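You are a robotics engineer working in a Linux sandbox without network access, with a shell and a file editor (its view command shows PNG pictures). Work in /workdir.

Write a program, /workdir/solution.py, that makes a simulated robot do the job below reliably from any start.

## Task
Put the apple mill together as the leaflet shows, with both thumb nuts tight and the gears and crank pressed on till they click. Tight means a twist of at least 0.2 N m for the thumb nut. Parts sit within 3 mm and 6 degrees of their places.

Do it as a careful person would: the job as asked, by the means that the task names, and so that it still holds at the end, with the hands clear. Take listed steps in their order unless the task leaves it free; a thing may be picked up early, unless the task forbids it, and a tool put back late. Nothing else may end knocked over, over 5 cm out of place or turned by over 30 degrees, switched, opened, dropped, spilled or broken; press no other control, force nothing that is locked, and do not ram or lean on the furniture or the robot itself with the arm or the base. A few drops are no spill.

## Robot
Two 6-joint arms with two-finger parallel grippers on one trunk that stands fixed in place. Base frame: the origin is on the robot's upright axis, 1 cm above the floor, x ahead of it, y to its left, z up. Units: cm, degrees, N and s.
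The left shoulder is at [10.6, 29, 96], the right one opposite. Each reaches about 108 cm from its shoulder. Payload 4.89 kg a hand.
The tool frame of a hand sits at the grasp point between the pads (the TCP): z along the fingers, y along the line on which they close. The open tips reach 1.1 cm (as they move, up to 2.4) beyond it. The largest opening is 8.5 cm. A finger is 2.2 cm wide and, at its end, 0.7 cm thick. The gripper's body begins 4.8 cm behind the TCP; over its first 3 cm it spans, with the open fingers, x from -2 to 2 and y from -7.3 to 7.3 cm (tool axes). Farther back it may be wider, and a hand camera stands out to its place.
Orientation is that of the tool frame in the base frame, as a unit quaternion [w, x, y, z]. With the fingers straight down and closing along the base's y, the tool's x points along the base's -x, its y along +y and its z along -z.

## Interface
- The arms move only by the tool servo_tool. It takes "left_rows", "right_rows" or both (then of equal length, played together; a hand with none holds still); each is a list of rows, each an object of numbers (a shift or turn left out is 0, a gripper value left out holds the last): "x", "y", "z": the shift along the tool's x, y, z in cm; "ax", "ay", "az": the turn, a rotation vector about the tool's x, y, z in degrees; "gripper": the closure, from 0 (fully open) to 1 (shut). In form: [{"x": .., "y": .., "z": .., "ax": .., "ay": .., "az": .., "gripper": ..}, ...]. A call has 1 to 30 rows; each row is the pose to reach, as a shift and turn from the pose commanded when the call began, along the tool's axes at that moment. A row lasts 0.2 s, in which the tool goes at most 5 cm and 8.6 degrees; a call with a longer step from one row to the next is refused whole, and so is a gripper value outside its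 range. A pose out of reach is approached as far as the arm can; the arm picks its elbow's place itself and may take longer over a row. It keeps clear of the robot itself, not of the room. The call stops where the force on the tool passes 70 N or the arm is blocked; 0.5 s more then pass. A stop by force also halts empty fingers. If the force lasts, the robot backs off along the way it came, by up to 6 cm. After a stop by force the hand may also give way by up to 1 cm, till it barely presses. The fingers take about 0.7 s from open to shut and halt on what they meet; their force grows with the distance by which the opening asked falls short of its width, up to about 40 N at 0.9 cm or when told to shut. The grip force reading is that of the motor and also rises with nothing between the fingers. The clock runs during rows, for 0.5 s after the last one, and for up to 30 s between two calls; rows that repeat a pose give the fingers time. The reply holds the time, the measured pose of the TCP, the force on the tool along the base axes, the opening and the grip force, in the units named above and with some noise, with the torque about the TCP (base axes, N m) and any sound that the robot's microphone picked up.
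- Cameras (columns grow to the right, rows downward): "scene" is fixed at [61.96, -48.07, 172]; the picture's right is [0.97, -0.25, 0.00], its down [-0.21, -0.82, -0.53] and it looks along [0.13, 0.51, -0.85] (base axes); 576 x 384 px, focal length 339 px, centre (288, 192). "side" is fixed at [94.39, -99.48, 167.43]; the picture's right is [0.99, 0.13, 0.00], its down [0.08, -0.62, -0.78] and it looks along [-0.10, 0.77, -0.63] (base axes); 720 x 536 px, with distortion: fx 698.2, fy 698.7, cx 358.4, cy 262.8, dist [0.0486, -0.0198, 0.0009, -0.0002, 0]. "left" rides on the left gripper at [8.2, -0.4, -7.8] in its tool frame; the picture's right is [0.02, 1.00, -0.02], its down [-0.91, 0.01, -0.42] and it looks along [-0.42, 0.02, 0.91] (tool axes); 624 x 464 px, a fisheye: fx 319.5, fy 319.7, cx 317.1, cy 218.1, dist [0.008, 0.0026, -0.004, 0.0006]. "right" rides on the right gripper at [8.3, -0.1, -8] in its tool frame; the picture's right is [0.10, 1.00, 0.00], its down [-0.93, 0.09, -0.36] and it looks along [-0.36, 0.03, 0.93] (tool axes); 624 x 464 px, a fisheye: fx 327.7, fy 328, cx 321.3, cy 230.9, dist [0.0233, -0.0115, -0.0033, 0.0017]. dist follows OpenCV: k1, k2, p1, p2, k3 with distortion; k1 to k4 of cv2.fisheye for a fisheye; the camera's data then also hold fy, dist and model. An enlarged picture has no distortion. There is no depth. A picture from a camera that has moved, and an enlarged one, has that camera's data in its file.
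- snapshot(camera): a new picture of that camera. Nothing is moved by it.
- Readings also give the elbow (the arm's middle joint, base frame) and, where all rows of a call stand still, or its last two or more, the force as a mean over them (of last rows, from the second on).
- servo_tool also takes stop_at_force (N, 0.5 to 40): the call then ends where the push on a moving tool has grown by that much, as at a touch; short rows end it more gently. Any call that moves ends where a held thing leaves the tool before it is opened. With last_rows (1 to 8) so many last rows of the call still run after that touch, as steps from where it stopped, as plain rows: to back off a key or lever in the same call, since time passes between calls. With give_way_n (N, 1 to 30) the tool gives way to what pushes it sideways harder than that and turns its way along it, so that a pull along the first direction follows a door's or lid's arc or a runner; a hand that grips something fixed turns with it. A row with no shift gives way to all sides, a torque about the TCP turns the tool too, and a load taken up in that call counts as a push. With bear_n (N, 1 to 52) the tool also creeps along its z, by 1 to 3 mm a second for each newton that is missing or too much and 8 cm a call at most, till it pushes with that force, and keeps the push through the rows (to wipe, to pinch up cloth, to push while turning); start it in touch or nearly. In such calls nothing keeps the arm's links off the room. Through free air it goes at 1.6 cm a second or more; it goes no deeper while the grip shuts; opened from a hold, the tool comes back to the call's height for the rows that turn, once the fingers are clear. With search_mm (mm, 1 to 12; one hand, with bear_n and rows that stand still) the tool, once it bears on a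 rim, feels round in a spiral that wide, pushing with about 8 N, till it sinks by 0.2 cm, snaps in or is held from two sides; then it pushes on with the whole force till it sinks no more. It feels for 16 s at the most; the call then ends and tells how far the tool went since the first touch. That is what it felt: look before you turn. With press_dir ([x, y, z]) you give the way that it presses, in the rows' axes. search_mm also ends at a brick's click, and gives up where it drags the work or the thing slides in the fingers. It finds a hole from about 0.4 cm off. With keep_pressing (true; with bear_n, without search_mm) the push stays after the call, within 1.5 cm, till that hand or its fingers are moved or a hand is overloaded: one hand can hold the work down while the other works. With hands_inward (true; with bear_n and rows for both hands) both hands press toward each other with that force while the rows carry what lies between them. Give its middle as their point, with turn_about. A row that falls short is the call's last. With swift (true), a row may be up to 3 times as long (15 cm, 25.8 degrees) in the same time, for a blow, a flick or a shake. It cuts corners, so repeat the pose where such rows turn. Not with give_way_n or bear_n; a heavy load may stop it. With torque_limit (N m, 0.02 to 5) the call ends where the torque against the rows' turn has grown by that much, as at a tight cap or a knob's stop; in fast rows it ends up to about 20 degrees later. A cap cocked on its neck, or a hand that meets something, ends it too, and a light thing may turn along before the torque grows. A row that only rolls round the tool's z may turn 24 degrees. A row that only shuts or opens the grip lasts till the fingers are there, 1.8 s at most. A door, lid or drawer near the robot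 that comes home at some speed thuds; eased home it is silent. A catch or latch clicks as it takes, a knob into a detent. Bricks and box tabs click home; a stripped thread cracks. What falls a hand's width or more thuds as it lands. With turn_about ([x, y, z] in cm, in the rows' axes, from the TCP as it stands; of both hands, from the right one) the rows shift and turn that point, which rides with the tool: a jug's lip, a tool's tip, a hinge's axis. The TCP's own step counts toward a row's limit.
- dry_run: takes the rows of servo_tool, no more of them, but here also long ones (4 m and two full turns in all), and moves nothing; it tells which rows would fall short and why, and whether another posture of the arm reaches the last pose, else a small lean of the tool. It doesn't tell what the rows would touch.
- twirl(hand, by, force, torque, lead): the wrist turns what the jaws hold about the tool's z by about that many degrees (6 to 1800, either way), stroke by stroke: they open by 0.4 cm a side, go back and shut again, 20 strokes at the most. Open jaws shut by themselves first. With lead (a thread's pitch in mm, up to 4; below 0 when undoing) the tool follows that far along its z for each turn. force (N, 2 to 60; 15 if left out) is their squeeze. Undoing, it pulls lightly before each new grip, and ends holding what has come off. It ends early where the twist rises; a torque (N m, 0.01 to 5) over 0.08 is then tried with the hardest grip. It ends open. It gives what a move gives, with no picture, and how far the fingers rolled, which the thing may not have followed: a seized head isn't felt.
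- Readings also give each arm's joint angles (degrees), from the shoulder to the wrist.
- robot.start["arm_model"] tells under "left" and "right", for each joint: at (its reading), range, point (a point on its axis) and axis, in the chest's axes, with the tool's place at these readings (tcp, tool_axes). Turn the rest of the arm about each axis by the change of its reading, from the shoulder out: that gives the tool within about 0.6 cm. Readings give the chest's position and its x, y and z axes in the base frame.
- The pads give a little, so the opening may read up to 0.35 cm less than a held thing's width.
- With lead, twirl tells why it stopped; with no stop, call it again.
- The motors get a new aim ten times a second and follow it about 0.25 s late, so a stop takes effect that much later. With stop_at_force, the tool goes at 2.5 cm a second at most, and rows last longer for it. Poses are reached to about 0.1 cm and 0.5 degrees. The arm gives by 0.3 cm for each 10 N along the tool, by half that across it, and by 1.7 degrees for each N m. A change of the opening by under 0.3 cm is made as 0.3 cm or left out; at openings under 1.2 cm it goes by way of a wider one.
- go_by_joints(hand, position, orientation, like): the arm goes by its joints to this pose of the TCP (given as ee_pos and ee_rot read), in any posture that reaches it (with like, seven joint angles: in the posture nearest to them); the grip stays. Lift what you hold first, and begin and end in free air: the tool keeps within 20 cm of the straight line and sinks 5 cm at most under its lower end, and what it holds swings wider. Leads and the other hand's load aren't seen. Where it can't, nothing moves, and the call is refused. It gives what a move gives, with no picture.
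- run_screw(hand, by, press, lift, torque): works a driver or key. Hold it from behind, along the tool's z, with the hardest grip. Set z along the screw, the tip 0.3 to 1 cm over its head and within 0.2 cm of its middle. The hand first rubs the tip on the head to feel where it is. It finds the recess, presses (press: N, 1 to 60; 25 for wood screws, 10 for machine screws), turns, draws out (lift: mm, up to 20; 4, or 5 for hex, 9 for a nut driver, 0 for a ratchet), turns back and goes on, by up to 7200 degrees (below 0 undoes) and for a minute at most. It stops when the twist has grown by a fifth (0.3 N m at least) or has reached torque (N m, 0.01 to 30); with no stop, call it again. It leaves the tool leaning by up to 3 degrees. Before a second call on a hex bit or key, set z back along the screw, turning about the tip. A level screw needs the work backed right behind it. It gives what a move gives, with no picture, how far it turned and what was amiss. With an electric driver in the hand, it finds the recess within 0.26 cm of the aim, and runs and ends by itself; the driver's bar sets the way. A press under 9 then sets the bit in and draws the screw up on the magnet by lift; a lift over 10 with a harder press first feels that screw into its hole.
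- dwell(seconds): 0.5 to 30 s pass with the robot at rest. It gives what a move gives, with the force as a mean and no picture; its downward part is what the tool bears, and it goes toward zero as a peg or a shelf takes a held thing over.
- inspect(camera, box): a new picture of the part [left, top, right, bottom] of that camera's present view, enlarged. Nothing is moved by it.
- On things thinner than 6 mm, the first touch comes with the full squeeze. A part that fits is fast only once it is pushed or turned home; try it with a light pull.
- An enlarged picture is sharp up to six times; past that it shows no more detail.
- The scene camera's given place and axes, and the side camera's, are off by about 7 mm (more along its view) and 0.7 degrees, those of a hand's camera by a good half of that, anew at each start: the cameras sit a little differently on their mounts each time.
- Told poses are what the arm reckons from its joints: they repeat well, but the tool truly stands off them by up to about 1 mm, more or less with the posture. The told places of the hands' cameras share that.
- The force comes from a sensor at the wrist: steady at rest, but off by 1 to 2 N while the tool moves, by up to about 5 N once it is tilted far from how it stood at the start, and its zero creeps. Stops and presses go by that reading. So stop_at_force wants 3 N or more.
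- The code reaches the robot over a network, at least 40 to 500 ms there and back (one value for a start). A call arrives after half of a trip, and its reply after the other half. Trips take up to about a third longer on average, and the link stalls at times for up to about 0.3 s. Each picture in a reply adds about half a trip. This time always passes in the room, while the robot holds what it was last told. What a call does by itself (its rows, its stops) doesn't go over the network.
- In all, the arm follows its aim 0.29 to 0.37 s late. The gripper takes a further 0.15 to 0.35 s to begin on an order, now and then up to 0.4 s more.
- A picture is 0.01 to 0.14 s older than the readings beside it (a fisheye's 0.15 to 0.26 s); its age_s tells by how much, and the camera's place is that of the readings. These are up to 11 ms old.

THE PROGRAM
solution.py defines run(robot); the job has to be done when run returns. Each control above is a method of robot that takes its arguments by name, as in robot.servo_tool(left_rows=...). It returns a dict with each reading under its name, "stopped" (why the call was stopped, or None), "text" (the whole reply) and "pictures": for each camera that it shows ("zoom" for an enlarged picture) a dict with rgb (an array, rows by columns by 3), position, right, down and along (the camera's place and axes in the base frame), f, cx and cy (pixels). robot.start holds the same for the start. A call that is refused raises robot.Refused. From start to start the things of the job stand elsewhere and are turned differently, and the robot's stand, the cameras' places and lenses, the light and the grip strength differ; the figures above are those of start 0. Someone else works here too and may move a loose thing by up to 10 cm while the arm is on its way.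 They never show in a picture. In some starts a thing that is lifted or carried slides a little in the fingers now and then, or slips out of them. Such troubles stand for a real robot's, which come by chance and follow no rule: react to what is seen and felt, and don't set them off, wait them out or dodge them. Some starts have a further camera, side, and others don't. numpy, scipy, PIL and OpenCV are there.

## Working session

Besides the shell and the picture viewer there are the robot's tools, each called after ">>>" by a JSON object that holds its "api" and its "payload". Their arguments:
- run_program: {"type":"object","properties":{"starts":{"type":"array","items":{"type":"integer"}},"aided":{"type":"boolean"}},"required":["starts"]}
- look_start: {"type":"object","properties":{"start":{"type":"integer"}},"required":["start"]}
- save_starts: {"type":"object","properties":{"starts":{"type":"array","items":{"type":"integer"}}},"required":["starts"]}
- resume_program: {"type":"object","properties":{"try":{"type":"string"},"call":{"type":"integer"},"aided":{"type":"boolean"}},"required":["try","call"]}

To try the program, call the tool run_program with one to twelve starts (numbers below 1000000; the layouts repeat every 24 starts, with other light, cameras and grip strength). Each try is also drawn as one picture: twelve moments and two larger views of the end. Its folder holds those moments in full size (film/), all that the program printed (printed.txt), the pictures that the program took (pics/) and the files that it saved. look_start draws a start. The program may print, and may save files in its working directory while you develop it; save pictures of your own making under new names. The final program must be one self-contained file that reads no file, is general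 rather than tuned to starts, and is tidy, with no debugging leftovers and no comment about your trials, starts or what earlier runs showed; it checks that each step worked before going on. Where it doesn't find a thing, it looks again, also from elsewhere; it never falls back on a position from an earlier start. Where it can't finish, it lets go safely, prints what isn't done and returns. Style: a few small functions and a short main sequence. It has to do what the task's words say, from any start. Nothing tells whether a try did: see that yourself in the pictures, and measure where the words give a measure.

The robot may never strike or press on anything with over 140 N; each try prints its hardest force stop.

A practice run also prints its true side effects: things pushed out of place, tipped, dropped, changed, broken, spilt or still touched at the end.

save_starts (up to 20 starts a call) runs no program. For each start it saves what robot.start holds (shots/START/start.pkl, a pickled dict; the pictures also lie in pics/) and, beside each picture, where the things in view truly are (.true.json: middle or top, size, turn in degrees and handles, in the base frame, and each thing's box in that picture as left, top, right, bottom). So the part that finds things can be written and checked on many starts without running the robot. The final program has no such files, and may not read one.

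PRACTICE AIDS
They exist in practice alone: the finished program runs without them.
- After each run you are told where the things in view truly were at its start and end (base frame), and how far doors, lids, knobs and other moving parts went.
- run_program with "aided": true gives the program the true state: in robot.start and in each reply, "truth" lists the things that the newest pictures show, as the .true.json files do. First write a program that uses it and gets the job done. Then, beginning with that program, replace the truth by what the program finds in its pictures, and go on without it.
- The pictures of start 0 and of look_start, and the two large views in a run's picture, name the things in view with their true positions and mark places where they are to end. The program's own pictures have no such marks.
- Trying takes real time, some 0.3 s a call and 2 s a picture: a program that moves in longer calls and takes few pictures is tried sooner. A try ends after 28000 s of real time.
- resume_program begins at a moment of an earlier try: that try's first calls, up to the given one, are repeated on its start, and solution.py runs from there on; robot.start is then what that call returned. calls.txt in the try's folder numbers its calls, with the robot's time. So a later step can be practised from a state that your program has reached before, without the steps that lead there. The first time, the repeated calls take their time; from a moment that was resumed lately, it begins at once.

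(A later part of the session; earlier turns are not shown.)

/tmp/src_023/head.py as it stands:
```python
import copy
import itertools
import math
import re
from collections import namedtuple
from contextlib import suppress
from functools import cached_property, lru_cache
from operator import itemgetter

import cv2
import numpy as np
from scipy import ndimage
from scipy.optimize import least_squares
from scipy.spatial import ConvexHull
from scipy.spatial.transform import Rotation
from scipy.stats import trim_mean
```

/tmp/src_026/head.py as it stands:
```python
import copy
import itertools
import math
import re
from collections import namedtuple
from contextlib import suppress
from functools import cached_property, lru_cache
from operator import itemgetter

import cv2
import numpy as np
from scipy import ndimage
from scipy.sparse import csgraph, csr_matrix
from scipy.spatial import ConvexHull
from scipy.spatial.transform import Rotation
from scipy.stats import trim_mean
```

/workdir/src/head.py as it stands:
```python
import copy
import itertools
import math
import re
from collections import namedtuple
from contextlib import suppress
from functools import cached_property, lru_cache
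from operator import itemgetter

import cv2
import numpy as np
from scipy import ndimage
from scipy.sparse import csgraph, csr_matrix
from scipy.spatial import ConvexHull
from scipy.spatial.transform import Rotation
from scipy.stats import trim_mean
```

```bash
cd /workdir && ls && ls src dev && wc -l src/* && cat build.py
```

```text
build.py
dev
mont.py
pics
runs
shots
show.py
solution.py
src
start0
dev:
ba.py
br.sh
dbg.py
drop.py
exp_small.py
fails.py
find_test.py
gripcheck.py
leaf_1.pkl
leaf_10.pkl
leaf_3.pkl
leaf_4.pkl
leaf_7.pkl
leaf_8.pkl
leaflet.png
lg.sh
lib.py
m1.py
m2.py
m3.py
notwirl.py
only_frame.py
plan_test.py
pm.py
poses.pkl
pt.sh
resume.py
run_a.py
run_b.py
run_survey.py
see.py
sub.py
surveys.py
sv.py
sv_opt.py
tables.pkl
topple.py
tr.py
tv.py
wrap.py
x_lib.py

src:
a_geometry.py
b_parts.py
c_vision.py
d_arm.py
e_calibrate.py
f_find.py
g_bench.py
h_plan.py
head.py
i_steps.py
j_main.py
  212 src/a_geometry.py
  202 src/b_parts.py
  162 src/c_vision.py
  185 src/d_arm.py
   57 src/e_calibrate.py
  141 src/f_find.py
  207 src/g_bench.py
  257 src/h_plan.py
   16 src/head.py
  370 src/i_steps.py
   58 src/j_main.py
 1867 total
import sys,glob,re
# build.py [extra files...]: debug build; build.py final: the tidy one
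final=sys.argv[1:]==['final']
state=''
for a in sys.argv[1:]:
    if ':' in a:
        import pickle,base64
        run,call=a.split(':');sys.argv.remove(a)
        st=pickle.load(open(glob.glob(f'runs/{run}*/states.pkl')[0],'rb'))['states'][int(call)]
        state=f"import base64\nSTATE = pickle.loads(base64.b64decode({base64.b64encode(pickle.dumps(st))!r})); CALLS[0] = {call}\n"
files=['src/head.py']+([] if final else ['dev/dbg.py'])+sorted(glob.glob('src/?_*.py'))+([] if final else sys.argv[1:])
parts=[open(f).read().strip('\n') for f in files]
text='\n\n\n'.join(parts)+'\n'+state
if final: text=''.join(l for l in text.splitlines(True) if not l.rstrip().endswith('#dbg'))
compile(text,'solution.py','exec');open('solution.py','w').write(text);print(len(text.splitlines()),'lines')
```

```bash
cd /workdir && cat src/head.py src/a_geometry.py src/b_parts.py
```

```text
import copy
import itertools
import math
import re
from collections import namedtuple
from contextlib import suppress
from functools import cached_property, lru_cache
from operator import itemgetter

import cv2
import numpy as np
from scipy import ndimage
from scipy.sparse import csgraph, csr_matrix
from scipy.spatial import ConvexHull
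from scipy.spatial.transform import Rotation
from scipy.stats import trim_mean
# ---------------------------------------------------------------- poses and solids

UP = np.array([0.0, 0.0, 1.0])
inv = np.linalg.inv
norm = np.linalg.norm
first = itemgetter(0)


def pose(axes=np.eye(3), place=(0, 0, 0)):
    T = np.eye(4)
    T[:3, :3], T[:3, 3] = axes, place
    return T


def shift(x=0.0, y=0.0, z=0.0):
    return pose(place=(x, y, z))


def turn(axis, degrees):
    i, j = {"x": (1, 2), "y": (2, 0), "z": (0, 1)}[axis]
    c, s = math.cos(math.radians(degrees)), math.sin(math.radians(degrees))
    T = np.eye(4)
    T[i, i], T[i, j], T[j, i], T[j, j] = c, -s, s, c
    return T


def motion(v):
    """The pose for six numbers: a shift in cm and a rotation vector in degrees."""
    return pose(cv2.Rodrigues(np.radians(np.asarray(v[3:6], float)))[0], v[:3])


def numbers(T):
    return np.r_[T[:3, 3], Rotation.from_matrix(T[:3, :3]).as_rotvec(degrees=True)]


def apply(T, points):
    return np.asarray(points, float) @ T[:3, :3].T + T[:3, 3]


def unit(v):
    return np.asarray(v, float) / (norm(v, axis=-1, keepdims=True) + 1e-12)


def apart(A, B):
    """Distance and angle between two poses."""
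    cosine = (np.sum(A[:3, :3] * B[:3, :3]) - 1) / 2
    return norm(A[:3, 3] - B[:3, 3]), math.degrees(math.acos(min(1.0, max(-1.0, cosine))))


def between(A, B, share):
    return A @ motion(numbers(inv(A) @ B) * share)


def heading(T):
    return math.degrees(math.atan2(T[1, 0], T[0, 0]))


def wrap(angle, period=360.0):
    return (angle + period / 2) % period - period / 2


DOWN = turn("y", 180)
SIDES = (-1, 1)

# A convex solid between two outlines; `cone` is (foot, head, foot radius, head radius) if it is round.
Solid = namedtuple("Solid", "low high cone", defaults=[None])


def box(x, y, z):
    outline = [(x[0], y[0]), (x[1], y[0]), (x[1], y[1]), (x[0], y[1])]
    return prism(outline, z)


def prism(outline, z):
    return Solid(*(np.array([(x, y, level) for x, y in outline], float) for level in z))


def span(half, middle=0.0):
    return middle - half, middle + half


def circle(radius, count):
    angles = np.arange(count) * 2 * np.pi / count
    return radius * np.c_[np.cos(angles), np.sin(angles), np.zeros(count)]


def lathe(*profile):
    """Round solids about z; the profile lists (z, radius) from foot to head."""
    return [Solid(circle(r0, 12) + z0 * UP, circle(r1, 12) + z1 * UP, (z0 * UP, z1 * UP, r0, r1))
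            for (z0, r0), (z1, r1) in zip(profile, profile[1:]) if z1 > z0]


def placed(T, solids):
    return [Solid(apply(T, s.low), apply(T, s.high), s.cone and (*apply(T, s.cone[:2]), *s.cone[2:]))
            for s in solids]


def twice(solids):
    return solids + placed(turn("z", 180), solids)


def line(a, b, step):
    """Edge samples (place and direction) along a straight line."""
    count = max(1, round(norm(np.subtract(b, a)) / step + 0.013))
    shares = (np.arange(count)[:, None] + 0.5) / count
    return np.c_[a + shares * np.subtract(b, a), np.tile(unit(np.subtract(b, a)), (count, 1))]


def loop(corners, step):
    return [line(a, b, step) for a, b in zip(corners, np.roll(corners, 1, 0))]


def ring(middle, radius, step, axis=UP):
    """Edge samples round a circle."""
    u = unit(np.cross(axis, (0.3, 0.5, 0.8)))
    rays = circle(1, max(10, round(2 * np.pi * radius / step)))[:, :2] @ [u, np.cross(axis, u)]
    return np.c_[middle + radius * rays, np.cross(axis, rays)]


class Shape:
    """A union of convex solids, with the edges that a camera can see on it."""

    def __init__(self, solids, marks=(), step=0.4):
        self.solids, self.marks, self.step = solids, marks, step
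        corners = [np.vstack(s[:2]) for s in solids]
        self.bounds = np.array([(c.min(0), c.max(0)) for c in corners])
        boxes = [np.c_[np.vstack([-np.eye(3), np.eye(3)]), np.r_[low, -high]] for low, high in self.bounds]
        faces = [np.unique(np.vstack([ConvexHull(c).equations] + ([] if s.cone else [b])).round(5), axis=0)
                 for s, c, b in zip(solids, corners, boxes)]
        most = max(map(len, faces))
        self.planes = np.array([f[np.arange(most) % len(f)] for f in faces], np.float32)
        self.corners = np.vstack(corners)
        self.middle = (self.corners.min(0) + self.corners.max(0)) / 2
        self.radius = norm(self.corners - self.middle, axis=1).max()

    def distance(self, points, near=slice(None)):
        """Signed distance of the points from the shape (a lower bound outside it)."""
        planes = self.planes[near]
        heights = np.float32(points) @ planes[..., :3].reshape(-1, 3).T + planes[..., 3].ravel()
        return heights.reshape(len(points), len(planes), -1).max(2).min(1)

    def hides(self, points, eye):
        """Which of the points the shape hides from the eye."""
        rays = eye - points
        lengths = norm(rays, axis=1, keepdims=True)
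        normals = self.planes[..., :3].reshape(-1, 3).T
        heights = np.float32(points) @ normals + self.planes[..., 3].ravel() + np.float32(0.015)
        slopes = np.float32(rays / lengths) @ normals + np.float32(1e-9)
        cuts, slopes = (a.reshape(len(points), *self.planes.shape[:2]) for a in (-heights / slopes, slopes))
        enter = np.maximum(np.where(slopes < 0, cuts, -1e9).max(2), 0.02)
        leave = np.minimum(np.where(slopes >= 0, cuts, 1e9).min(2), lengths)
        return (enter < leave).any(1)

    @cached_property
    def creases(self):
        straight, curved = [np.zeros((0, 6))], list(self.marks)
        for s in self.solids:
            if s.cone:
                axis = unit(s.cone[1] - s.cone[0])
                curved += [ring(s.cone[k], s.cone[2 + k], self.step, axis) for k in (0, 1)]
            else:
                for starts, ends in ((s.low, np.roll(s.low, 1, 0)), (s.high, np.roll(s.high, 1, 0)), s[:2]):
                    straight += [line(a, b, self.step) for a, b in zip(starts, ends) if norm(a - b) > 0.15]
        edges = np.vstack(straight)
        if len(edges):
            u = unit(np.cross(edges[:, 3:], (0.31, 0.52, 0.79)))
            v = np.cross(edges[:, 3:], u)
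            filled = sum(self.distance(edges[:, :3] + c * u + s * v) < 0 for c, s, _ in circle(0.04, 24))
            edges = edges[(abs(filled - 12) > 1) & (filled < 23)]
        edges = np.vstack([edges, *curved])
        return edges[np.sort(np.unique(edges[:, :3].round(2), axis=0, return_index=True)[1])]

    def edges(self, eye):
        """Creases, and the outlines of round solids as seen from the eye."""
        found = [self.creases]
        for a, b, ra, rb in (s.cone for s in self.solids if s.cone):
            axis, ray = unit(b - a), eye - a
            across = ray - axis * (ray @ axis)
            cosine = (ra + (rb - ra) * (ray @ axis) / norm(b - a)) / (norm(across) + 1e-9)
            if abs(cosine) < 0.9:
                for side in SIDES:
                    out = unit(across) * cosine + side * np.cross(axis, unit(across)) * math.sqrt(1 - cosine ** 2)
                    found.append(line(a + ra * out, b + rb * out, self.step / 1.5))
        return np.vstack(found)

    @cached_property
    def skin(self):
        """Points all over the surface, for collision checks."""
        points = []
        for s in self.solids:
            count = math.ceil(norm(s.high - s.low, axis=1).max() / 0.8)
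            for share in np.linspace(0, 1, count + 1):
                outline = s.low + share * (s.high - s.low)
                points += [outline] + [side[:, :3] for side in loop(outline, 0.8)]
        points = np.vstack(points)
        points = points[self.distance(points) > -0.05]
        return points[np.unique((points / 0.6).round(), axis=0, return_index=True)[1]]

    def closest(self, points, enough):
        """The least distance of any of the points from the shape, or `enough` if it is more."""
        low, high = self.bounds[:, 0] - enough, self.bounds[:, 1] + enough
        points = points[((points > low.min(0)) & (points < high.max(0))).all(1)]
        near = ((points.max(0, initial=-1e9) > low) & (points.min(0, initial=1e9) < high)).all(1)
        return min(enough, self.distance(points, near).min()) if near.any() else enough


def gap(a, A, b, B, enough=1.0):
    """The distance between two shapes at their poses (below 0 if they overlap), or `enough` if it is more."""
    if norm(apply(A, a.middle) - apply(B, b.middle)) > a.radius + b.radius + enough:
        return enough
    T = inv(B) @ A
    return min(b.closest(apply(T, a.skin), enough), a.closest(apply(inv(T), b.skin), enough))
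# ---------------------------------------------------------------- the parts and how to hold them

WIDEST, PAD, ROUGH = 8.53, 2.2, 6


def tip_reach(opening):
    """How far the finger tips stand out beyond the TCP."""
    return 1.1 + 5.7 * (math.sqrt(1 - ((opening / 2 - 0.52) / 5.7) ** 2) - 0.756)


class Grip:
    """The tool's pose in the part's frame, the width between the pads, and how much less good this grip is.

    A rough grip serves to shift a part on the table or to turn it over, but not to fit it."""

    def __init__(self, pose, width, cost):
        self.pose, self.width, self.cost, self.rough = pose, width, cost, cost == ROUGH


def pinches(site, width, tilts, cost=0.0):
    """Grips whose pads reach down to the site and close along its y, leaning about that line."""
    grips = []
    for tilt in tilts:
        corner = -np.sign(tilt) * PAD / 2
        T = site @ DOWN @ shift(corner * max(-1, 1 - abs(tilt) / 45)) @ turn("y", tilt)
        T = T @ shift(-corner, 0, -tip_reach(width))
        grips += [Grip(T @ turn("z", flip), width, cost) for flip in (0, 180)]
    return grips


def turns(axis, count):
    return [turn(axis, 360 * k / count) for k in range(count)]


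class Kind:
    """A sort of part: `alike` are the turns that leave it as it is, `stances` the ways it is laid on the table,
    and `falls` the other ways in which it can come to rest."""

    def __init__(self, name, shape, alike=turns("z", 2), stances=(np.eye(4),), grips=(), count=1, falls=()):
        self.name, self.shape, self.stances, self.grips, self.count = name, shape, list(stances), grips, count
        self.alike = np.array(alike)
        self.falls = [shift(z=-apply(T, shape.corners)[:, 2].min()) @ T for T in falls]

    def period(self, stance):
        """The least turn on the table after which it looks the same."""
        return 360 / sum((stance @ self.alike @ inv(stance))[:, 2, 2] > 0.999)


TILTS, STEEP_TILTS, SLANTS = range(-50, 51, 10), range(-60, 61, 10), (-50, -35, 35, 50)
ACROSS, ON_SIDE, ON_END = turn("z", 90), turn("x", 90), turn("y", 90)
WALL, WALL_TOP, AXLE, AXLE_HEIGHT, HOPPER_HEIGHT = 7.1, 12.15, 2.9, 11.47, 14.48


def frame():
    """Its label faces -y; the rollers lie along y."""
    wall = span(0.9, WALL)
    half = [box(span(2.25), wall, (1.8, WALL_TOP)), box((5.87, 11), span(4.85), (1.45, 1.8))]
    half += placed(shift(0, WALL), lathe((WALL_TOP, 0.4), (14.15, 0.4), (14.3, 0.3)))
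    for s in SIDES:
        for x0, x1, top in ((2.25, 3.55, 10.87), (3.55, 6.07, WALL_TOP), (6.07, 7.13, 8.05), (7.13, 8.2, WALL_TOP)):
            half.append(box((s * x0, s * x1), wall, (1.8, top)))
        half.append(box((s * 6.07, s * 7.13), (6.65, 8), (8.05, WALL_TOP)))
        half += placed(shift(s * 4.8, WALL), lathe((WALL_TOP, 0.28), (12.55, 0.28), (12.98, 0.15)))
    base = [box(span(11), y, z) for y, z in (((-12, 9.5), (0, 1.45)), ((-12, -4.85), (1.45, 1.8)),
                                             ((4.85, 9.5), (1.45, 1.8)))]
    label = apply(shift(y=-8.02) @ turn("x", 90), box(span(3.53), (3.5, 5.37), (0, 0)).low)
    grips = [g for s in SIDES for g in pinches(shift(0, s * WALL, 9.9), 1.8, range(-30, 31, 15), max(s, 0))]
    return Kind("frame", Shape(twice(half) + base, loop(label, 0.4)), [np.eye(4)], grips=grips)


def dish():
    def outline(inset):
        corners = [np.array([5.05 * sx, 4.05 * sy, 0]) + circle(0.7 - inset, 8)[(2 * k + n) % 8]
                   for k, (sx, sy) in enumerate(((1, 1), (-1, 1), (-1, -1), (1, -1))) for n in range(3)]
        return np.array(corners)

    outer, inner = outline(0), outline(0.28)
    walls = [prism(np.array([outer[k - 1], outer[k], inner[k], inner[k - 1]])[:, :2], (0.3, 4.45)) for k in range(12)]
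    grips = [g for y in (-1.5, 0, 1.5) for g in pinches(shift(5.61, y, 2.2) @ ACROSS, 0.28, TILTS, abs(y) / 3)]
    grips += pinches(shift(0, 4.61, 2.2), 0.28, TILTS)
    return Kind("pulp dish", Shape(walls + [prism(outer[:, :2], (0, 0.3))]), grips=grips, falls=[ON_SIDE, ON_END])


def roller(name, *tip, count=1):
    """It lies along y, with its long end toward -y."""
    profile = [(-9.65, 0.6), (-6.1, 0.6), (-6.1, 0.73), (-5.86, 1.0), (-4.17, 1.0), (-4.17, 2.68)]
    profile += [(-z, radius) for z, radius in profile[:0:-1]] + list(tip)
    grips = [g for tilt in TILTS for g in pinches(ACROSS @ turn("y", tilt) @ shift(z=(tilt / 80) ** 2 - 1.2), 5.3, [0])]
    stances = [shift(z=height) for height in (4.0, 2.68)]
    return Kind(name, Shape(placed(turn("x", 90), lathe(*profile))), turns("y", 48), stances, grips, count)


def board():
    thick = span(0.5)
    solids = [box(thick, span(6.59), (0, 4.05)), box(thick, span(6), (4.05, 7.82)), box(span(0.9), span(4), (0, 0.6))]
    ears = twice([box(thick, (3.1, 6), (7.82, 8.65))])
    grips = [g for tilt in TILTS for g in pinches(shift(z=5.7 + (tilt / 50) ** 2) @ ACROSS, 1.0, [tilt])]
    for s, tilt in itertools.product(SIDES, (42, 50)):
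        grips += pinches(shift(0.5, 4.55 * s, 7.85) @ turn("y", tilt), 2.9, [0], ROUGH)
    grips += pinches(shift(-0.3, 0, 3.91) @ ON_END @ ACROSS, 7.8, (-35, 0, 35), ROUGH)
    return Kind("scraper board", Shape(solids + ears), grips=grips, count=2, falls=[turn("y", 92.8)])


def bar():
    holes = [ring((x, 0, z), 0.33 if x else 0.44, 0.2) for x in (-4.8, 0, 4.8) for z in (0, 1.2)]
    over = shift(z=1.2) @ turn("x", 180)
    grips = [g for x in (0, -3, 3) for g in pinches(shift(x, 0, 0.22), 1.7, STEEP_TILTS, abs(x))]
    grips += [g for x in (-5.5, 0, 5.5) for yaw in (-20, 20)
              for g in pinches(shift(x, 0, 0.22) @ turn("z", yaw), 2.1, SLANTS, ROUGH)]
    grips += pinches(shift(0, -0.63, 0.6) @ inv(ON_SIDE), 1.2, SLANTS, ROUGH)
    alike = [T @ side for T in turns("z", 2) for side in (np.eye(4), over)]
    shape = Shape([box(span(7.8), span(0.85), (0, 1.2))], holes)
    return Kind("bearing bar", shape, alike, grips=grips, count=2, falls=[ON_SIDE, ON_END])


def nut():
    shape = Shape(lathe((0, 0.76), (0.8, 0.76), (0.8, 1.42), (2, 1.42)), [ring(z * UP, 0.42, 0.15) for z in (0, 2)], 0.2)
    grips = [g for tilt in TILTS for g in pinches(shift(z=0.6 - abs(tilt) / 130), 2.8, [tilt])]
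    grips += [g for tilt in (45, 125, 135, 145) for g in pinches(shift(-0.3, 0, 0.92) @ turn("y", tilt), 2.8, [0], ROUGH)]
    return Kind("thumb nut", shape, turns("z", 24), grips=grips, count=2, falls=[DOWN, ON_END, turn("y", 50.5)])


def gear(name, teeth, root, pitch, tip, bore):
    """Its hub points along z."""
    flank = [(root - 0.1, 0.33), (pitch, 0.27), (tip, 0.09)]
    tooth = prism([(x, -y) for x, y in flank] + flank[::-1], (0, 1.4))
    solids = lathe((0, root), (1.4, root), (1.4, 1.2), (2.8, 1.2)) + [placed(T, [tooth])[0] for T in turns("z", teeth)]
    shape = Shape(solids, [ring(z * UP, bore, 0.15) for z in (0, 2.8)], 0.3)
    half_pitch = turn("z", 180 / teeth)
    flat = apply(half_pitch, shape.corners)[:, 0].max()
    grips = pinches(shift(z=1.55), 2.4, STEEP_TILTS)
    for tilt in (115, 125, 135, 145):
        grips += pinches(shift(z=0.7) @ half_pitch @ turn("y", tilt) @ shift(z=-1), 2 * flat, [0], ROUGH)
    leaning = turn("y", 180 - math.degrees(math.atan2(1.4, flat - 1.2)))
    return Kind(name, shape, turns("z", teeth), grips=grips, falls=[T @ half_pitch for T in (DOWN, ON_END, leaning)])


def crank():
    """Its hub stands on z, and its arm points along -y."""
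    handle = placed(shift(y=-6.15), lathe((0.65, 0.69), (1.95, 1.1), (5.17, 1.1), (5.67, 0.79)))
    shape = Shape(lathe((0, 1.3), (2.2, 1.3)) + [box(span(0.78), (-6.87, -1.1), (0.01, 0.65))] + handle,
                  [ring(z * UP, 0.61, 0.15) for z in (0, 2.2)], 0.3)
    stances = [shift(z=1.3) @ turn("x", 1.9) @ turn("y", 90 * s) for s in SIDES] + [np.eye(4)]
    grips = [g for tilt in range(-90, 91, 15) for g in pinches(shift(0.5 * np.sign(tilt), 0, 0.8), 2.6, [tilt])]
    grips += pinches(shift(z=0.3) @ ACROSS, 2.6, range(-30, 61, 15))
    for s, roll in itertools.product(SIDES, (-15, 0, 15)):
        site = shift(0, -6.15, 3.6) @ turn("z", roll) @ turn("y", 90 * s) @ shift(z=abs(roll) / 75 - 0.5)
        grips += pinches(site, 2.2, range(-45, 46, 15), ROUGH)
    grips += [g for s in SIDES for g in pinches(shift(z=1.1) @ turn("y", 90 * s) @ shift(z=-0.8) @ ACROSS, 2.2, STEEP_TILTS, 1)]
    return Kind("crank", shape, [np.eye(4)], stances, grips)


def hopper():
    def corner(z):
        share = max(0, z - 2.3) / 6.2
        return 6 + 3 * share, 5 + 1.8 * share

    def side(z):
        x, y = corner(z)
        return np.array([(-x, y, z), (x, y, z), (x - 0.63, y - 0.62, z), (0.63 - x, y - 0.62, z)])

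    def end(z, start=-99, stop=99):
        x, y = corner(z)
        return np.array([(x, max(start, -y), z), (x, min(stop, y), z),
                         (x - 0.63, min(stop, y - 0.62), z), (x - 0.63, max(start, 0.62 - y), z)])

    half = [Solid(side(0), side(2.3)), Solid(side(2.3), side(8.5)), Solid(end(0), end(2.3)), Solid(end(2.3), end(7.7)),
            Solid(end(7.7, stop=-1.25), end(8.5, stop=-1.25)), Solid(end(7.7, 1.25), end(8.5, 1.25)),
            box((6, 6.85), span(3), (1.2, 1.92))]
    grips = pinches(shift(0, 5.7, 5.8) @ turn("x", -16.2), 0.6, range(-40, 41, 10))
    grips += pinches(shift(7.1, 0, 5.2) @ ACROSS @ turn("x", 25.8), 0.57, range(-20, 21, 10), 0.5)
    return Kind("hopper", Shape(twice(half)), grips=grips, falls=[turn("x", 78), turn("y", 73.6)])


def guard():
    wide = span(1.2)
    solids = [box(span(10.2), wide, (0.5, 2.2)), box(span(7.7), wide, (0, 0.5))] + twice([box((8.73, 10.2), wide, (0, 0.5))])
    grips = [g for x in (0, -4, 4) for g in pinches(shift(x, 0, 0.3), 2.4, TILTS, abs(x) / 2)]
    grips += pinches(shift(0, -0.9, 1.1) @ inv(ON_SIDE), 2.2, SLANTS, ROUGH) + pinches(shift(z=1.9) @ DOWN, 2.4, SLANTS, ROUGH)
    return Kind("finger guard", Shape(solids), grips=grips, falls=[ON_SIDE, ON_END, DOWN])


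def rest():
    spans = ((-7, -5.2, 4.08), (-5.2, -3.8, 3.4), (-3.8, 3.8, 4.08), (3.8, 5.2, 3.4), (5.2, 7, 4.08))
    wall = [box((x0, x1), (6.5, 7.7), (0.45, top)) for x0, x1, top in spans]
    return Kind("roller rest", Shape([box(span(7), span(8), (0, 0.45))] + twice(wall)))


def crate():
    mouth = box(span(12.2), span(8.2), (6.4, 6.4)).low
    return Kind("apple crate", Shape([box(span(12.9), span(8.9), (0, 6.4))], loop(mouth, 0.8), 0.8))


FRAME, DISH, BOARD, BAR, NUT, CRANK, HOPPER, GUARD = frame(), dish(), board(), bar(), nut(), crank(), hopper(), guard()
ROLLER = roller("roller", (9.65, 0.6), count=2)
LONG_ROLLER = roller("long roller", (12.8, 0.6), (13.1, 0.43))
SHORT_ROLLER = roller("short roller", (8.15, 0.6), (8.15, 0.45), (10.5, 0.45), (10.8, 0.3))
SMALL_GEAR, LARGE_GEAR = gear("small gear", 12, 2.0, 2.49, 2.83, 0.47), gear("large gear", 16, 2.81, 3.33, 3.67, 0.63)
PARTS = (DISH, LONG_ROLLER, SHORT_ROLLER, BOARD, BAR, NUT, SMALL_GEAR, LARGE_GEAR, CRANK, HOPPER, GUARD)
REST, CRATE = rest(), crate()
TABLE = Kind("table", Shape([box(span(36), span(70), (-0.01, 0))], step=1.5))
LEAFLET = Kind("leaflet", Shape([Solid(box((0, 19.3), span(21), (0, 0)).low, box((15.3, 16), span(21), (26.5, 26.5)).low)]))
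```

```bash
cd /workdir && cat src/c_vision.py src/d_arm.py
```

```text
# ---------------------------------------------------------------- fitting shapes to pictures

def camera_pose(picture):
    axes = np.array([picture["right"], picture["down"], picture["along"]], float).T
    return pose(Rotation.from_matrix(axes).as_matrix(), picture["position"])


class View:
    """A picture, its lens, and the camera's pose; `blinds` are the shapes that ride in front of it."""

    def __init__(self, picture, correction=np.eye(4), blinds=(), hand=None):
        self.told, self.hand, self.blinds = camera_pose(picture), hand, blinds
        self.pose = self.told @ correction
        self.rgb = np.asarray(picture["rgb"])
        self.size = np.array(self.rgb.shape[1::-1])
        self.f = np.array([picture["f"], picture.get("fy", picture["f"])])
        self.centre = np.array([picture["cx"], picture["cy"]]) - 0.5
        self.model, self.dist = picture.get("model"), picture.get("dist")

    @cached_property
    def image(self):
        """Smoothed, on a scale on which an edge is about as strong in shade as in light."""
        return np.log(cv2.GaussianBlur(np.float32(self.rgb), (0, 0), 0.7) + 40)

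    def project(self, points, field=1.6):
        """Pixels of points in the base frame; those outside the lens's field land far off."""
        p = (np.asarray(points, float) - self.pose[:3, 3]) @ self.pose[:3, :3]
        xy = p[:, :2] / np.maximum(p[:, 2:], 1e-3)
        r = norm(xy, axis=1, keepdims=True) + 1e-9
        if self.model == "fisheye":
            t = np.arctan(r)
            xy = xy / r * t * np.polyval([*self.dist[::-1], 1], t * t)
        return np.where(r < field, xy * self.f + self.centre, -1e4)

    def rays(self, pixels):
        """Directions of pixels of the fisheye, in the camera's axes."""
        xy = cv2.fisheye.undistortPoints(((pixels - self.centre) / self.f)[None], np.eye(3), np.float64(self.dist))[0]
        return unit(np.c_[xy, np.ones(len(xy))])

    def holds(self, pixels, rim=4):
        return ((pixels > rim) & (pixels < self.size - 1 - rim)).all(1)

    @cached_property
    def mask(self):
        """Where the gripper doesn't block the view."""
        mask = np.ones(self.size[::-1], np.uint8)
        for shape, T in self.blinds:
            for solid in shape.solids:
                pixels = self.project(apply(self.pose @ T, np.vstack(solid[:2])), np.inf)
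                cv2.fillConvexPoly(mask, cv2.convexHull(np.int32(pixels)), 0)
        return mask

    def clear(self, points):
        """Which far points lie in the picture and beside the gripper."""
        pixels = self.project(points)
        columns, rows = np.clip(pixels, 0, self.size - 1).astype(int).T
        return self.holds(pixels) & (self.mask[rows, columns] > 0)

    def sees(self, points, things):
        """Which points lie in the picture with none of the (shape, pose) things in front."""
        seen = self.holds(self.project(points))
        eye = self.pose[:3, 3]
        for shape, T in [*things, *((shape, self.pose @ T) for shape, T in self.blinds)]:
            rays, middle = unit(points - eye), apply(T, shape.middle) - eye
            near = seen & (norm(np.cross(rays, middle), axis=1) < shape.radius)
            if near.any():
                seen[near] = ~shape.hides(apply(inv(T), points[near]), apply(inv(T), eye))
        return seen

    def edges(self, shape, T, others=()):
        """The shape's visible edge samples, in its own frame."""
        edges = shape.edges(apply(inv(T), self.pose[:3, 3]))
        points = apply(T, edges[:, :3])
        across = norm(np.cross(unit(points - self.pose[:3, 3]), edges[:, 3:] @ T[:3, :3].T), axis=1)
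        return edges[self.sees(points, [(shape, T), *others]) & (across > 0.3)]


class Scan:
    """The picture's edge strength along a short line across each of a shape's edge samples."""

    def __init__(self, view, edges, T, sigma=None, reach=6):
        points = edges[:, :3]
        self.pixels = view.project(apply(T, points))
        along = unit(view.project(apply(T, points + 0.01 * edges[:, 3:])) - self.pixels)
        self.normals = np.c_[-along[:, 1], along[:, 0]]
        moved = [view.project(apply(T @ motion(v), points)) - self.pixels for v in np.eye(6) * 0.01]
        self.slopes = np.clip(np.einsum("kni,ni->nk", moved, self.normals) / 0.01, -500, 500)
        if sigma is not None:
            reach = int(np.clip(2.5 * np.percentile(norm(self.slopes * sigma, axis=1), 90), reach, 90))
        self.reach = reach
        lines = self.pixels[:, None] + np.arange(-reach - 1, reach + 2)[:, None] * self.normals[:, None]
        strips = [cv2.remap(view.image, np.float32(lines + k * along[:, None]), None, cv2.INTER_LINEAR,
                            borderMode=cv2.BORDER_REPLICATE) for k in (-2, -1, 0, 1, 2)]
        mean, ends = sum(strips) / 5, (strips[4] + strips[3] - strips[1] - strips[0])[:, 1:-1] / 6
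        self.strength = np.maximum(norm(mean[:, 2:] - mean[:, :-2], axis=2) / 2 - norm(ends, axis=2), 0)
        self.peaks = (self.strength >= ndimage.maximum_filter1d(self.strength, 5, axis=1)) \
            * self.strength ** 2 / (self.strength ** 2 + 0.04 ** 2)
        self.peaks[:, [0, -1]] = 0

    def nearest(self, width):
        """Offset (pixels) and quality (0 to 1) of the best edge near each sample."""
        offsets = np.arange(-self.reach, self.reach + 1)
        best = np.clip((self.peaks * np.exp(-0.5 * (offsets / width) ** 2)).argmax(1), 1, 2 * self.reach - 1)
        rows = np.arange(len(best))
        a, b, c = (self.strength[rows, best + k] for k in (-1, 0, 1))
        return offsets[best] + np.clip((c - a) / (2 * (2 * b - a - c) + 1e-6), -0.5, 0.5), self.peaks[rows, best]

    def support(self):
        offsets, quality = self.nearest(1.5)
        return quality * np.exp(-0.5 * (offsets / 1.2) ** 2)

    def votes(self, moves, blur):
        """How well each of many small moves of the shape lays its edges on the picture's."""
        width = max(1.0, float(np.median(norm(self.slopes * blur, axis=1))))
        spread = ndimage.grey_dilation(self.peaks, size=(1, 2 * round(width / 2) + 1))
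        spread = np.pad(ndimage.gaussian_filter1d(spread, width * 0.7, axis=1), ((0, 0), (1, 1)))
        rows = np.arange(0, len(spread), len(spread) // 250 + 1)
        columns = np.clip((moves @ self.slopes[rows].T + self.reach + 1.5).astype(int), 0, 2 * self.reach + 2)
        return spread[rows, columns].mean(1) * len(spread)


# A fitted pose, the share of its edges that the pictures bear out, their number, and the weight of the fit.
Fit = namedtuple("Fit", "pose score count weight")


def search(scans, sigma, offset):
    """The move, within sigma of the expected pose, that the scans vote for most."""
    random = np.random.default_rng(0)
    total = sum(len(scan.pixels) for scan in scans)
    moves = random.normal(size=(1500, 6)) * sigma
    moves[0] = 0
    for share in (0.3, 0.15, 0.07):
        votes = sum(scan.votes(moves, sigma * share) for scan in scans) / total
        best = moves[np.argsort(0.004 * (((moves + offset) / sigma) ** 2).sum(1) - votes)[:30]]
        moves = np.vstack([best, np.repeat(best, 25, 0) + random.normal(size=(750, 6)) * sigma * share * 0.7])
    return best[0]


def fit(shape, expected, views, sigma, others=(), coarse=True):
    """Lays the shape's edges on those of the pictures; sigma tells how far off it may be, in its own axes."""
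    sigma, T, weight = np.array(sigma, float), expected, np.zeros((6, 6))

    def visible():
        return [(view, edges) for view in views for edges in [view.edges(shape, T, others)] if len(edges) > 5]

    for share in (1.0, 0.3) if coarse else ():
        scans = [Scan(view, edges, T, sigma * share) for view, edges in visible()]
        if scans:
            T = T @ motion(search(scans, sigma * share, numbers(inv(expected) @ T) * share))
    seen = visible()
    if not seen:
        return Fit(expected, 0.0, 0, weight)
    for width in (3.0, 2.0, 1.5, 1.2, 1.0, 1.0):
        weight, pull = np.zeros((6, 6)), -numbers(inv(expected) @ T) / sigma ** 2
        for view, edges in seen:
            scan = Scan(view, edges, T)
            offsets, quality = scan.nearest(width)
            weighted = scan.slopes.T * quality / (1 + (offsets / width) ** 2) ** 2 * 0.3
            weight, pull = weight + weighted @ scan.slopes, pull + weighted @ offsets
        T = T @ motion(np.linalg.solve(weight + np.diag(sigma ** -2), pull))
    support = np.concatenate([Scan(view, edges, T).support() for view, edges in seen])
    return Fit(T, float(support.mean()), len(support), weight)
# ---------------------------------------------------------------- the arms

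HANDS = ("left", "right")
MIRROR = np.diag([1.0, -1, 1, 1])
SHOULDER = np.array([6.0, -42.0, 96.0])
UPPER_ARM, FOREARM, WRIST_ASIDE, WRIST_AHEAD, HAND_LENGTH = 42.5, 39.2, 13.35, 10.0, 24.2
JOINT_RANGE = np.array([(-120, 120), (-90, 110), (3, 162), (-65, 270), (10, 170), (-175, 175)])


def mirrored(side, T):
    """The left arm is the mirror image of the right one."""
    return T if side == "right" else MIRROR @ T @ MIRROR


def reach(points):
    """How far the points are from the nearer shoulder, seen from above."""
    return np.hypot(points[..., 0] - SHOULDER[0], abs(points[..., 1]) + SHOULDER[1])


def links(q):
    upper = shift(*SHOULDER) @ turn("z", q[0]) @ turn("y", q[1])
    lower = upper @ shift(z=UPPER_ARM) @ turn("y", q[2])
    wrist = lower @ shift(0, WRIST_ASIDE, FOREARM) @ turn("y", -q[3])
    return upper, lower, wrist, wrist @ shift(WRIST_AHEAD) @ turn("x", 90 - q[4])


def tool_pose(side, q):
    return mirrored(side, links(q)[3] @ turn("z", -q[5]) @ shift(z=-HAND_LENGTH) @ DOWN)


def posture(side, T):
    """Joint angles for a tool pose, or for an array of them; NaN where the arm can't take it."""
    T = mirrored(side, T)
    x, y, z = np.moveaxis(T[..., :3, 3] - HAND_LENGTH * T[..., :3, 2] - SHOULDER, -1, 0)
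    with np.errstate(invalid="ignore"):
        pan = np.arctan2(y, x) - np.arcsin(WRIST_ASIDE / np.hypot(x, y))
        c, s = np.cos(pan)[..., None], np.sin(pan)[..., None]
        ahead, aside = c * T[..., 0, :3] + s * T[..., 1, :3], c * T[..., 1, :3] - s * T[..., 0, :3]
        pitch = np.arctan2(-ahead[..., 2], -T[..., 2, 2])
        a = np.sqrt(x * x + y * y - WRIST_ASIDE ** 2) - WRIST_AHEAD * np.cos(pitch)
        b = z + WRIST_AHEAD * np.sin(pitch)
        elbow = np.arccos((a * a + b * b - UPPER_ARM ** 2 - FOREARM ** 2) / (2 * UPPER_ARM * FOREARM))
        lift = np.arctan2(a, b) - np.arctan2(FOREARM * np.sin(elbow), UPPER_ARM + FOREARM * np.cos(elbow))
        q = np.degrees(np.stack([pan, lift, elbow, lift + elbow - pitch, np.arccos(aside[..., 2]),
                                 np.arctan2(aside[..., 0], aside[..., 1])], -1))
    return np.where(((q > JOINT_RANGE[:, 0]) & (q < JOINT_RANGE[:, 1])).all(-1, keepdims=True), q, np.nan)


def strain(side, T):
    """How awkward a tool pose is for the arm: 0 at ease, infinite near a limit."""
    _, _, elbow, _, bend, roll = np.moveaxis(posture(side, T), -1, 0)
    excess = np.maximum([(abs(elbow - 85) - 51) / 19, (abs(bend - 90) - 40) / 27, (abs(roll) - 135) / 32], 0)
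    return np.where((excess < 1).all(0), 3 * (excess ** 2).sum(0), np.inf)


# For each link, the balls (x, y, z, radius) that cover it.
LINK_BALLS = [np.array(balls, float) for balls in (
    [(0, 13.8, z, 7) for z in range(0, 44, 7)] + [(0, 6, UPPER_ARM, 7)],
    [(0, 0, z, 6.5 if z < 6 else 5.3) for z in range(0, 41, 5)] + [(0, 5, FOREARM, 5.3)],
    [(x, 0, 0, 5.2) for x in (-2, 2, 6)],
    [(0, 0, z, 5) for z in (2, -2, -6)] + [(0, 0, -10, 4.5)])]
LOWER_ARM, WRIST, TRUNK_FRONT = slice(-15, None), slice(-9, None), 16


def arm_balls(side, q):
    middles = np.vstack([apply(T, balls[:, :3]) for T, balls in zip(links(q), LINK_BALLS)])
    return middles * (1, 1 if side == "right" else -1, 1), np.vstack(LINK_BALLS)[:, 3]


@lru_cache(None)
def jaws(opening):
    """The gripper up to its flange, in the tool frame."""
    half, tip = opening / 2, tip_reach(opening)
    levels = [(tip, PAD / 2, half, half + 0.75), (tip - 3.8, PAD / 2, half, half + 1.35),
              (tip - 4.8, 1.95, half - 0.4, half + 2.8), (-6.2 - 0.2 * opening, 1.95, 0, 6.2 + 0.17 * opening),
              (-10.3, 1.95, 0, 5.0 + 0.3 * opening)]
    outlines = [box(span(x), (inner, outer), (z, z)).low for z, x, inner, outer in levels]
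    finger = [Solid(a, b) for a, b in zip(outlines, outlines[1:])]
    return Shape(twice(finger) + [box(span(1.95), span(4.2), (-7, -4.8)), box(span(3.2), span(3.8), (-10.3, -7.5))])


def housing(camera):
    """The flange, the camera and their fittings, in the tool frame."""
    x, y, z = camera[:3, 3]
    strut = Solid(box((2, 4), span(1.3), (-13, -13)).low, box(span(1.4, x + 0.6), span(1.3, y), (z - 2.4, z - 2.4)).low)
    return Shape(lathe((-15, 4.1), (-10.3, 3.9)) + [strut, box((-5.6, -3), span(1.8), (-12.2, -8.2))]
                 + placed(camera, [box(span(1.5), span(1.5), (-3.2, 0.1))]))


def straight(A, B, step=4.5, angle=8.0):
    """The poses along the straight way from A to B."""
    distance, degrees = apart(A, B)
    count = max(1, math.ceil(max(distance / step, degrees / angle)))
    return [between(A, B, k / count) for k in range(1, count + 1)]


def sweep(side, a, b):
    """The tool's poses while the joints go evenly from one posture to another."""
    count = 1
    while True:
        poses = [tool_pose(side, a + (b - a) * k / count) for k in range(count + 1)]
        excess = (np.array([apart(A, B) for A, B in zip(poses, poses[1:])]) / (4.4, 7.6)).max()
        if excess <= 1:
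            return poses[1:]
        count = max(count + 1, int(count * excess))


class Trouble(Exception):
    """A step didn't go as planned."""


class Arm:
    """One arm: its readings, its moves and its camera. `load` is the thing in its fingers."""

    def __init__(self, robot, side):
        self.robot, self.side = robot, side
        self.mounts, self.correction, self.load, self.clicked = [], np.eye(4), None, False
        self.read(robot.start)
        self.aim = self.pose
        self.look()
        self.housing = housing(self.mount)

    def read(self, reply):
        w, x, y, z = reply[self.side + "_ee_rot"]
        self.pose = pose(Rotation.from_quat([x, y, z, w]).as_matrix(), reply[self.side + "_ee_pos"])
        self.joints = np.delete(reply[self.side + "_joint angles"], 2)
        self.opening = reply[self.side + "_gripper_width"]
        self.force = np.array(reply[self.side + "_contact_force"])
        self.stopped = reply["stopped"] or ""
        self.clicked |= bool(re.search("heard.*(snap|click)", reply["text"]))
        self.text = reply["text"]  #dbg

    def call(self, tool, aim=None, **arguments):
        """Runs one of the robot's tools; rows count from its aim, which the readings show only roughly."""
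        try:
            self.read(getattr(self.robot, tool)(**arguments))
        except self.robot.Refused as refusal:
            raise Trouble(f"a move was refused ({refusal})") from refusal
        lag = np.zeros(6) if aim is None or self.stopped else numbers(inv(self.pose) @ aim)
        give = np.repeat((0.04, 0.2), 3) * max(1, norm(self.force) - 2)
        self.aim = self.pose @ motion(np.clip(lag, -give, give))
        trace(self, tool, aim, arguments)  #dbg
        if self.load:
            self.load.pose = self.pose @ self.load.held
            if self.has_lost_hold():
                raise Trouble(f"the {self.load.kind.name} slipped out of the fingers")

    def has_lost_hold(self):
        return self.opening < 0.5 * self.load.grip.width or "left the tool" in self.stopped

    def follow(self, poses, opening=None, **options):
        """Leads the tool through the poses; False if it was stopped on the way."""
        rows = [T for A, B in zip([self.aim, *poses], poses) for T in straight(A, B, 4.8, 8.4)]
        grip = {} if opening is None else {"gripper": float(np.clip(1 - opening / WIDEST, 0, 1))}
        while rows:
            count = len(list(itertools.takewhile(lambda T: apart(self.aim, T)[1] < 170, rows[:30])))
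            steps = [dict(zip(("x", "y", "z", "ax", "ay", "az"), numbers(inv(self.aim) @ T).tolist()), **grip)
                     for T in rows[:count]]
            self.call("servo_tool", rows[count - 1], **{self.side + "_rows": steps}, **options)
            if self.stopped:
                return False
            rows = [T for B in rows[count:count + 1] for T in straight(self.aim, B, 4.8, 8.4)] + rows[count + 1:]
        return True

    def slide(self, T, step=2.5, opening=None, **options):
        return self.follow(straight(self.aim, T, step, 2 * step + 1) + [T], opening, **options)

    def open(self, opening):
        self.follow([self.aim], opening)

    def feel(self, direction):
        """Bears lightly in that direction and feels round for a way in."""
        self.call("servo_tool", **{self.side + "_rows": [{}] * 3}, bear_n=8, search_mm=3,
                  press_dir=(direction @ self.pose[:3, :3]).tolist())
        self.slide(self.pose)

    def look(self):
        reply = self.robot.snapshot(camera=self.side)
        picture = reply["pictures"][self.side]
        self.mounts.append(numbers(inv(self.pose) @ camera_pose(picture)))
        self.mount = motion(trim_mean(self.mounts, 0.25))
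        self.pose = camera_pose(picture) @ inv(self.mount)
        blind = jaws(round(self.opening, 1)), inv(self.mount @ self.correction)
        keep(self, picture, reply)  #dbg
        return View(picture, self.correction, [blind], self.side)
```

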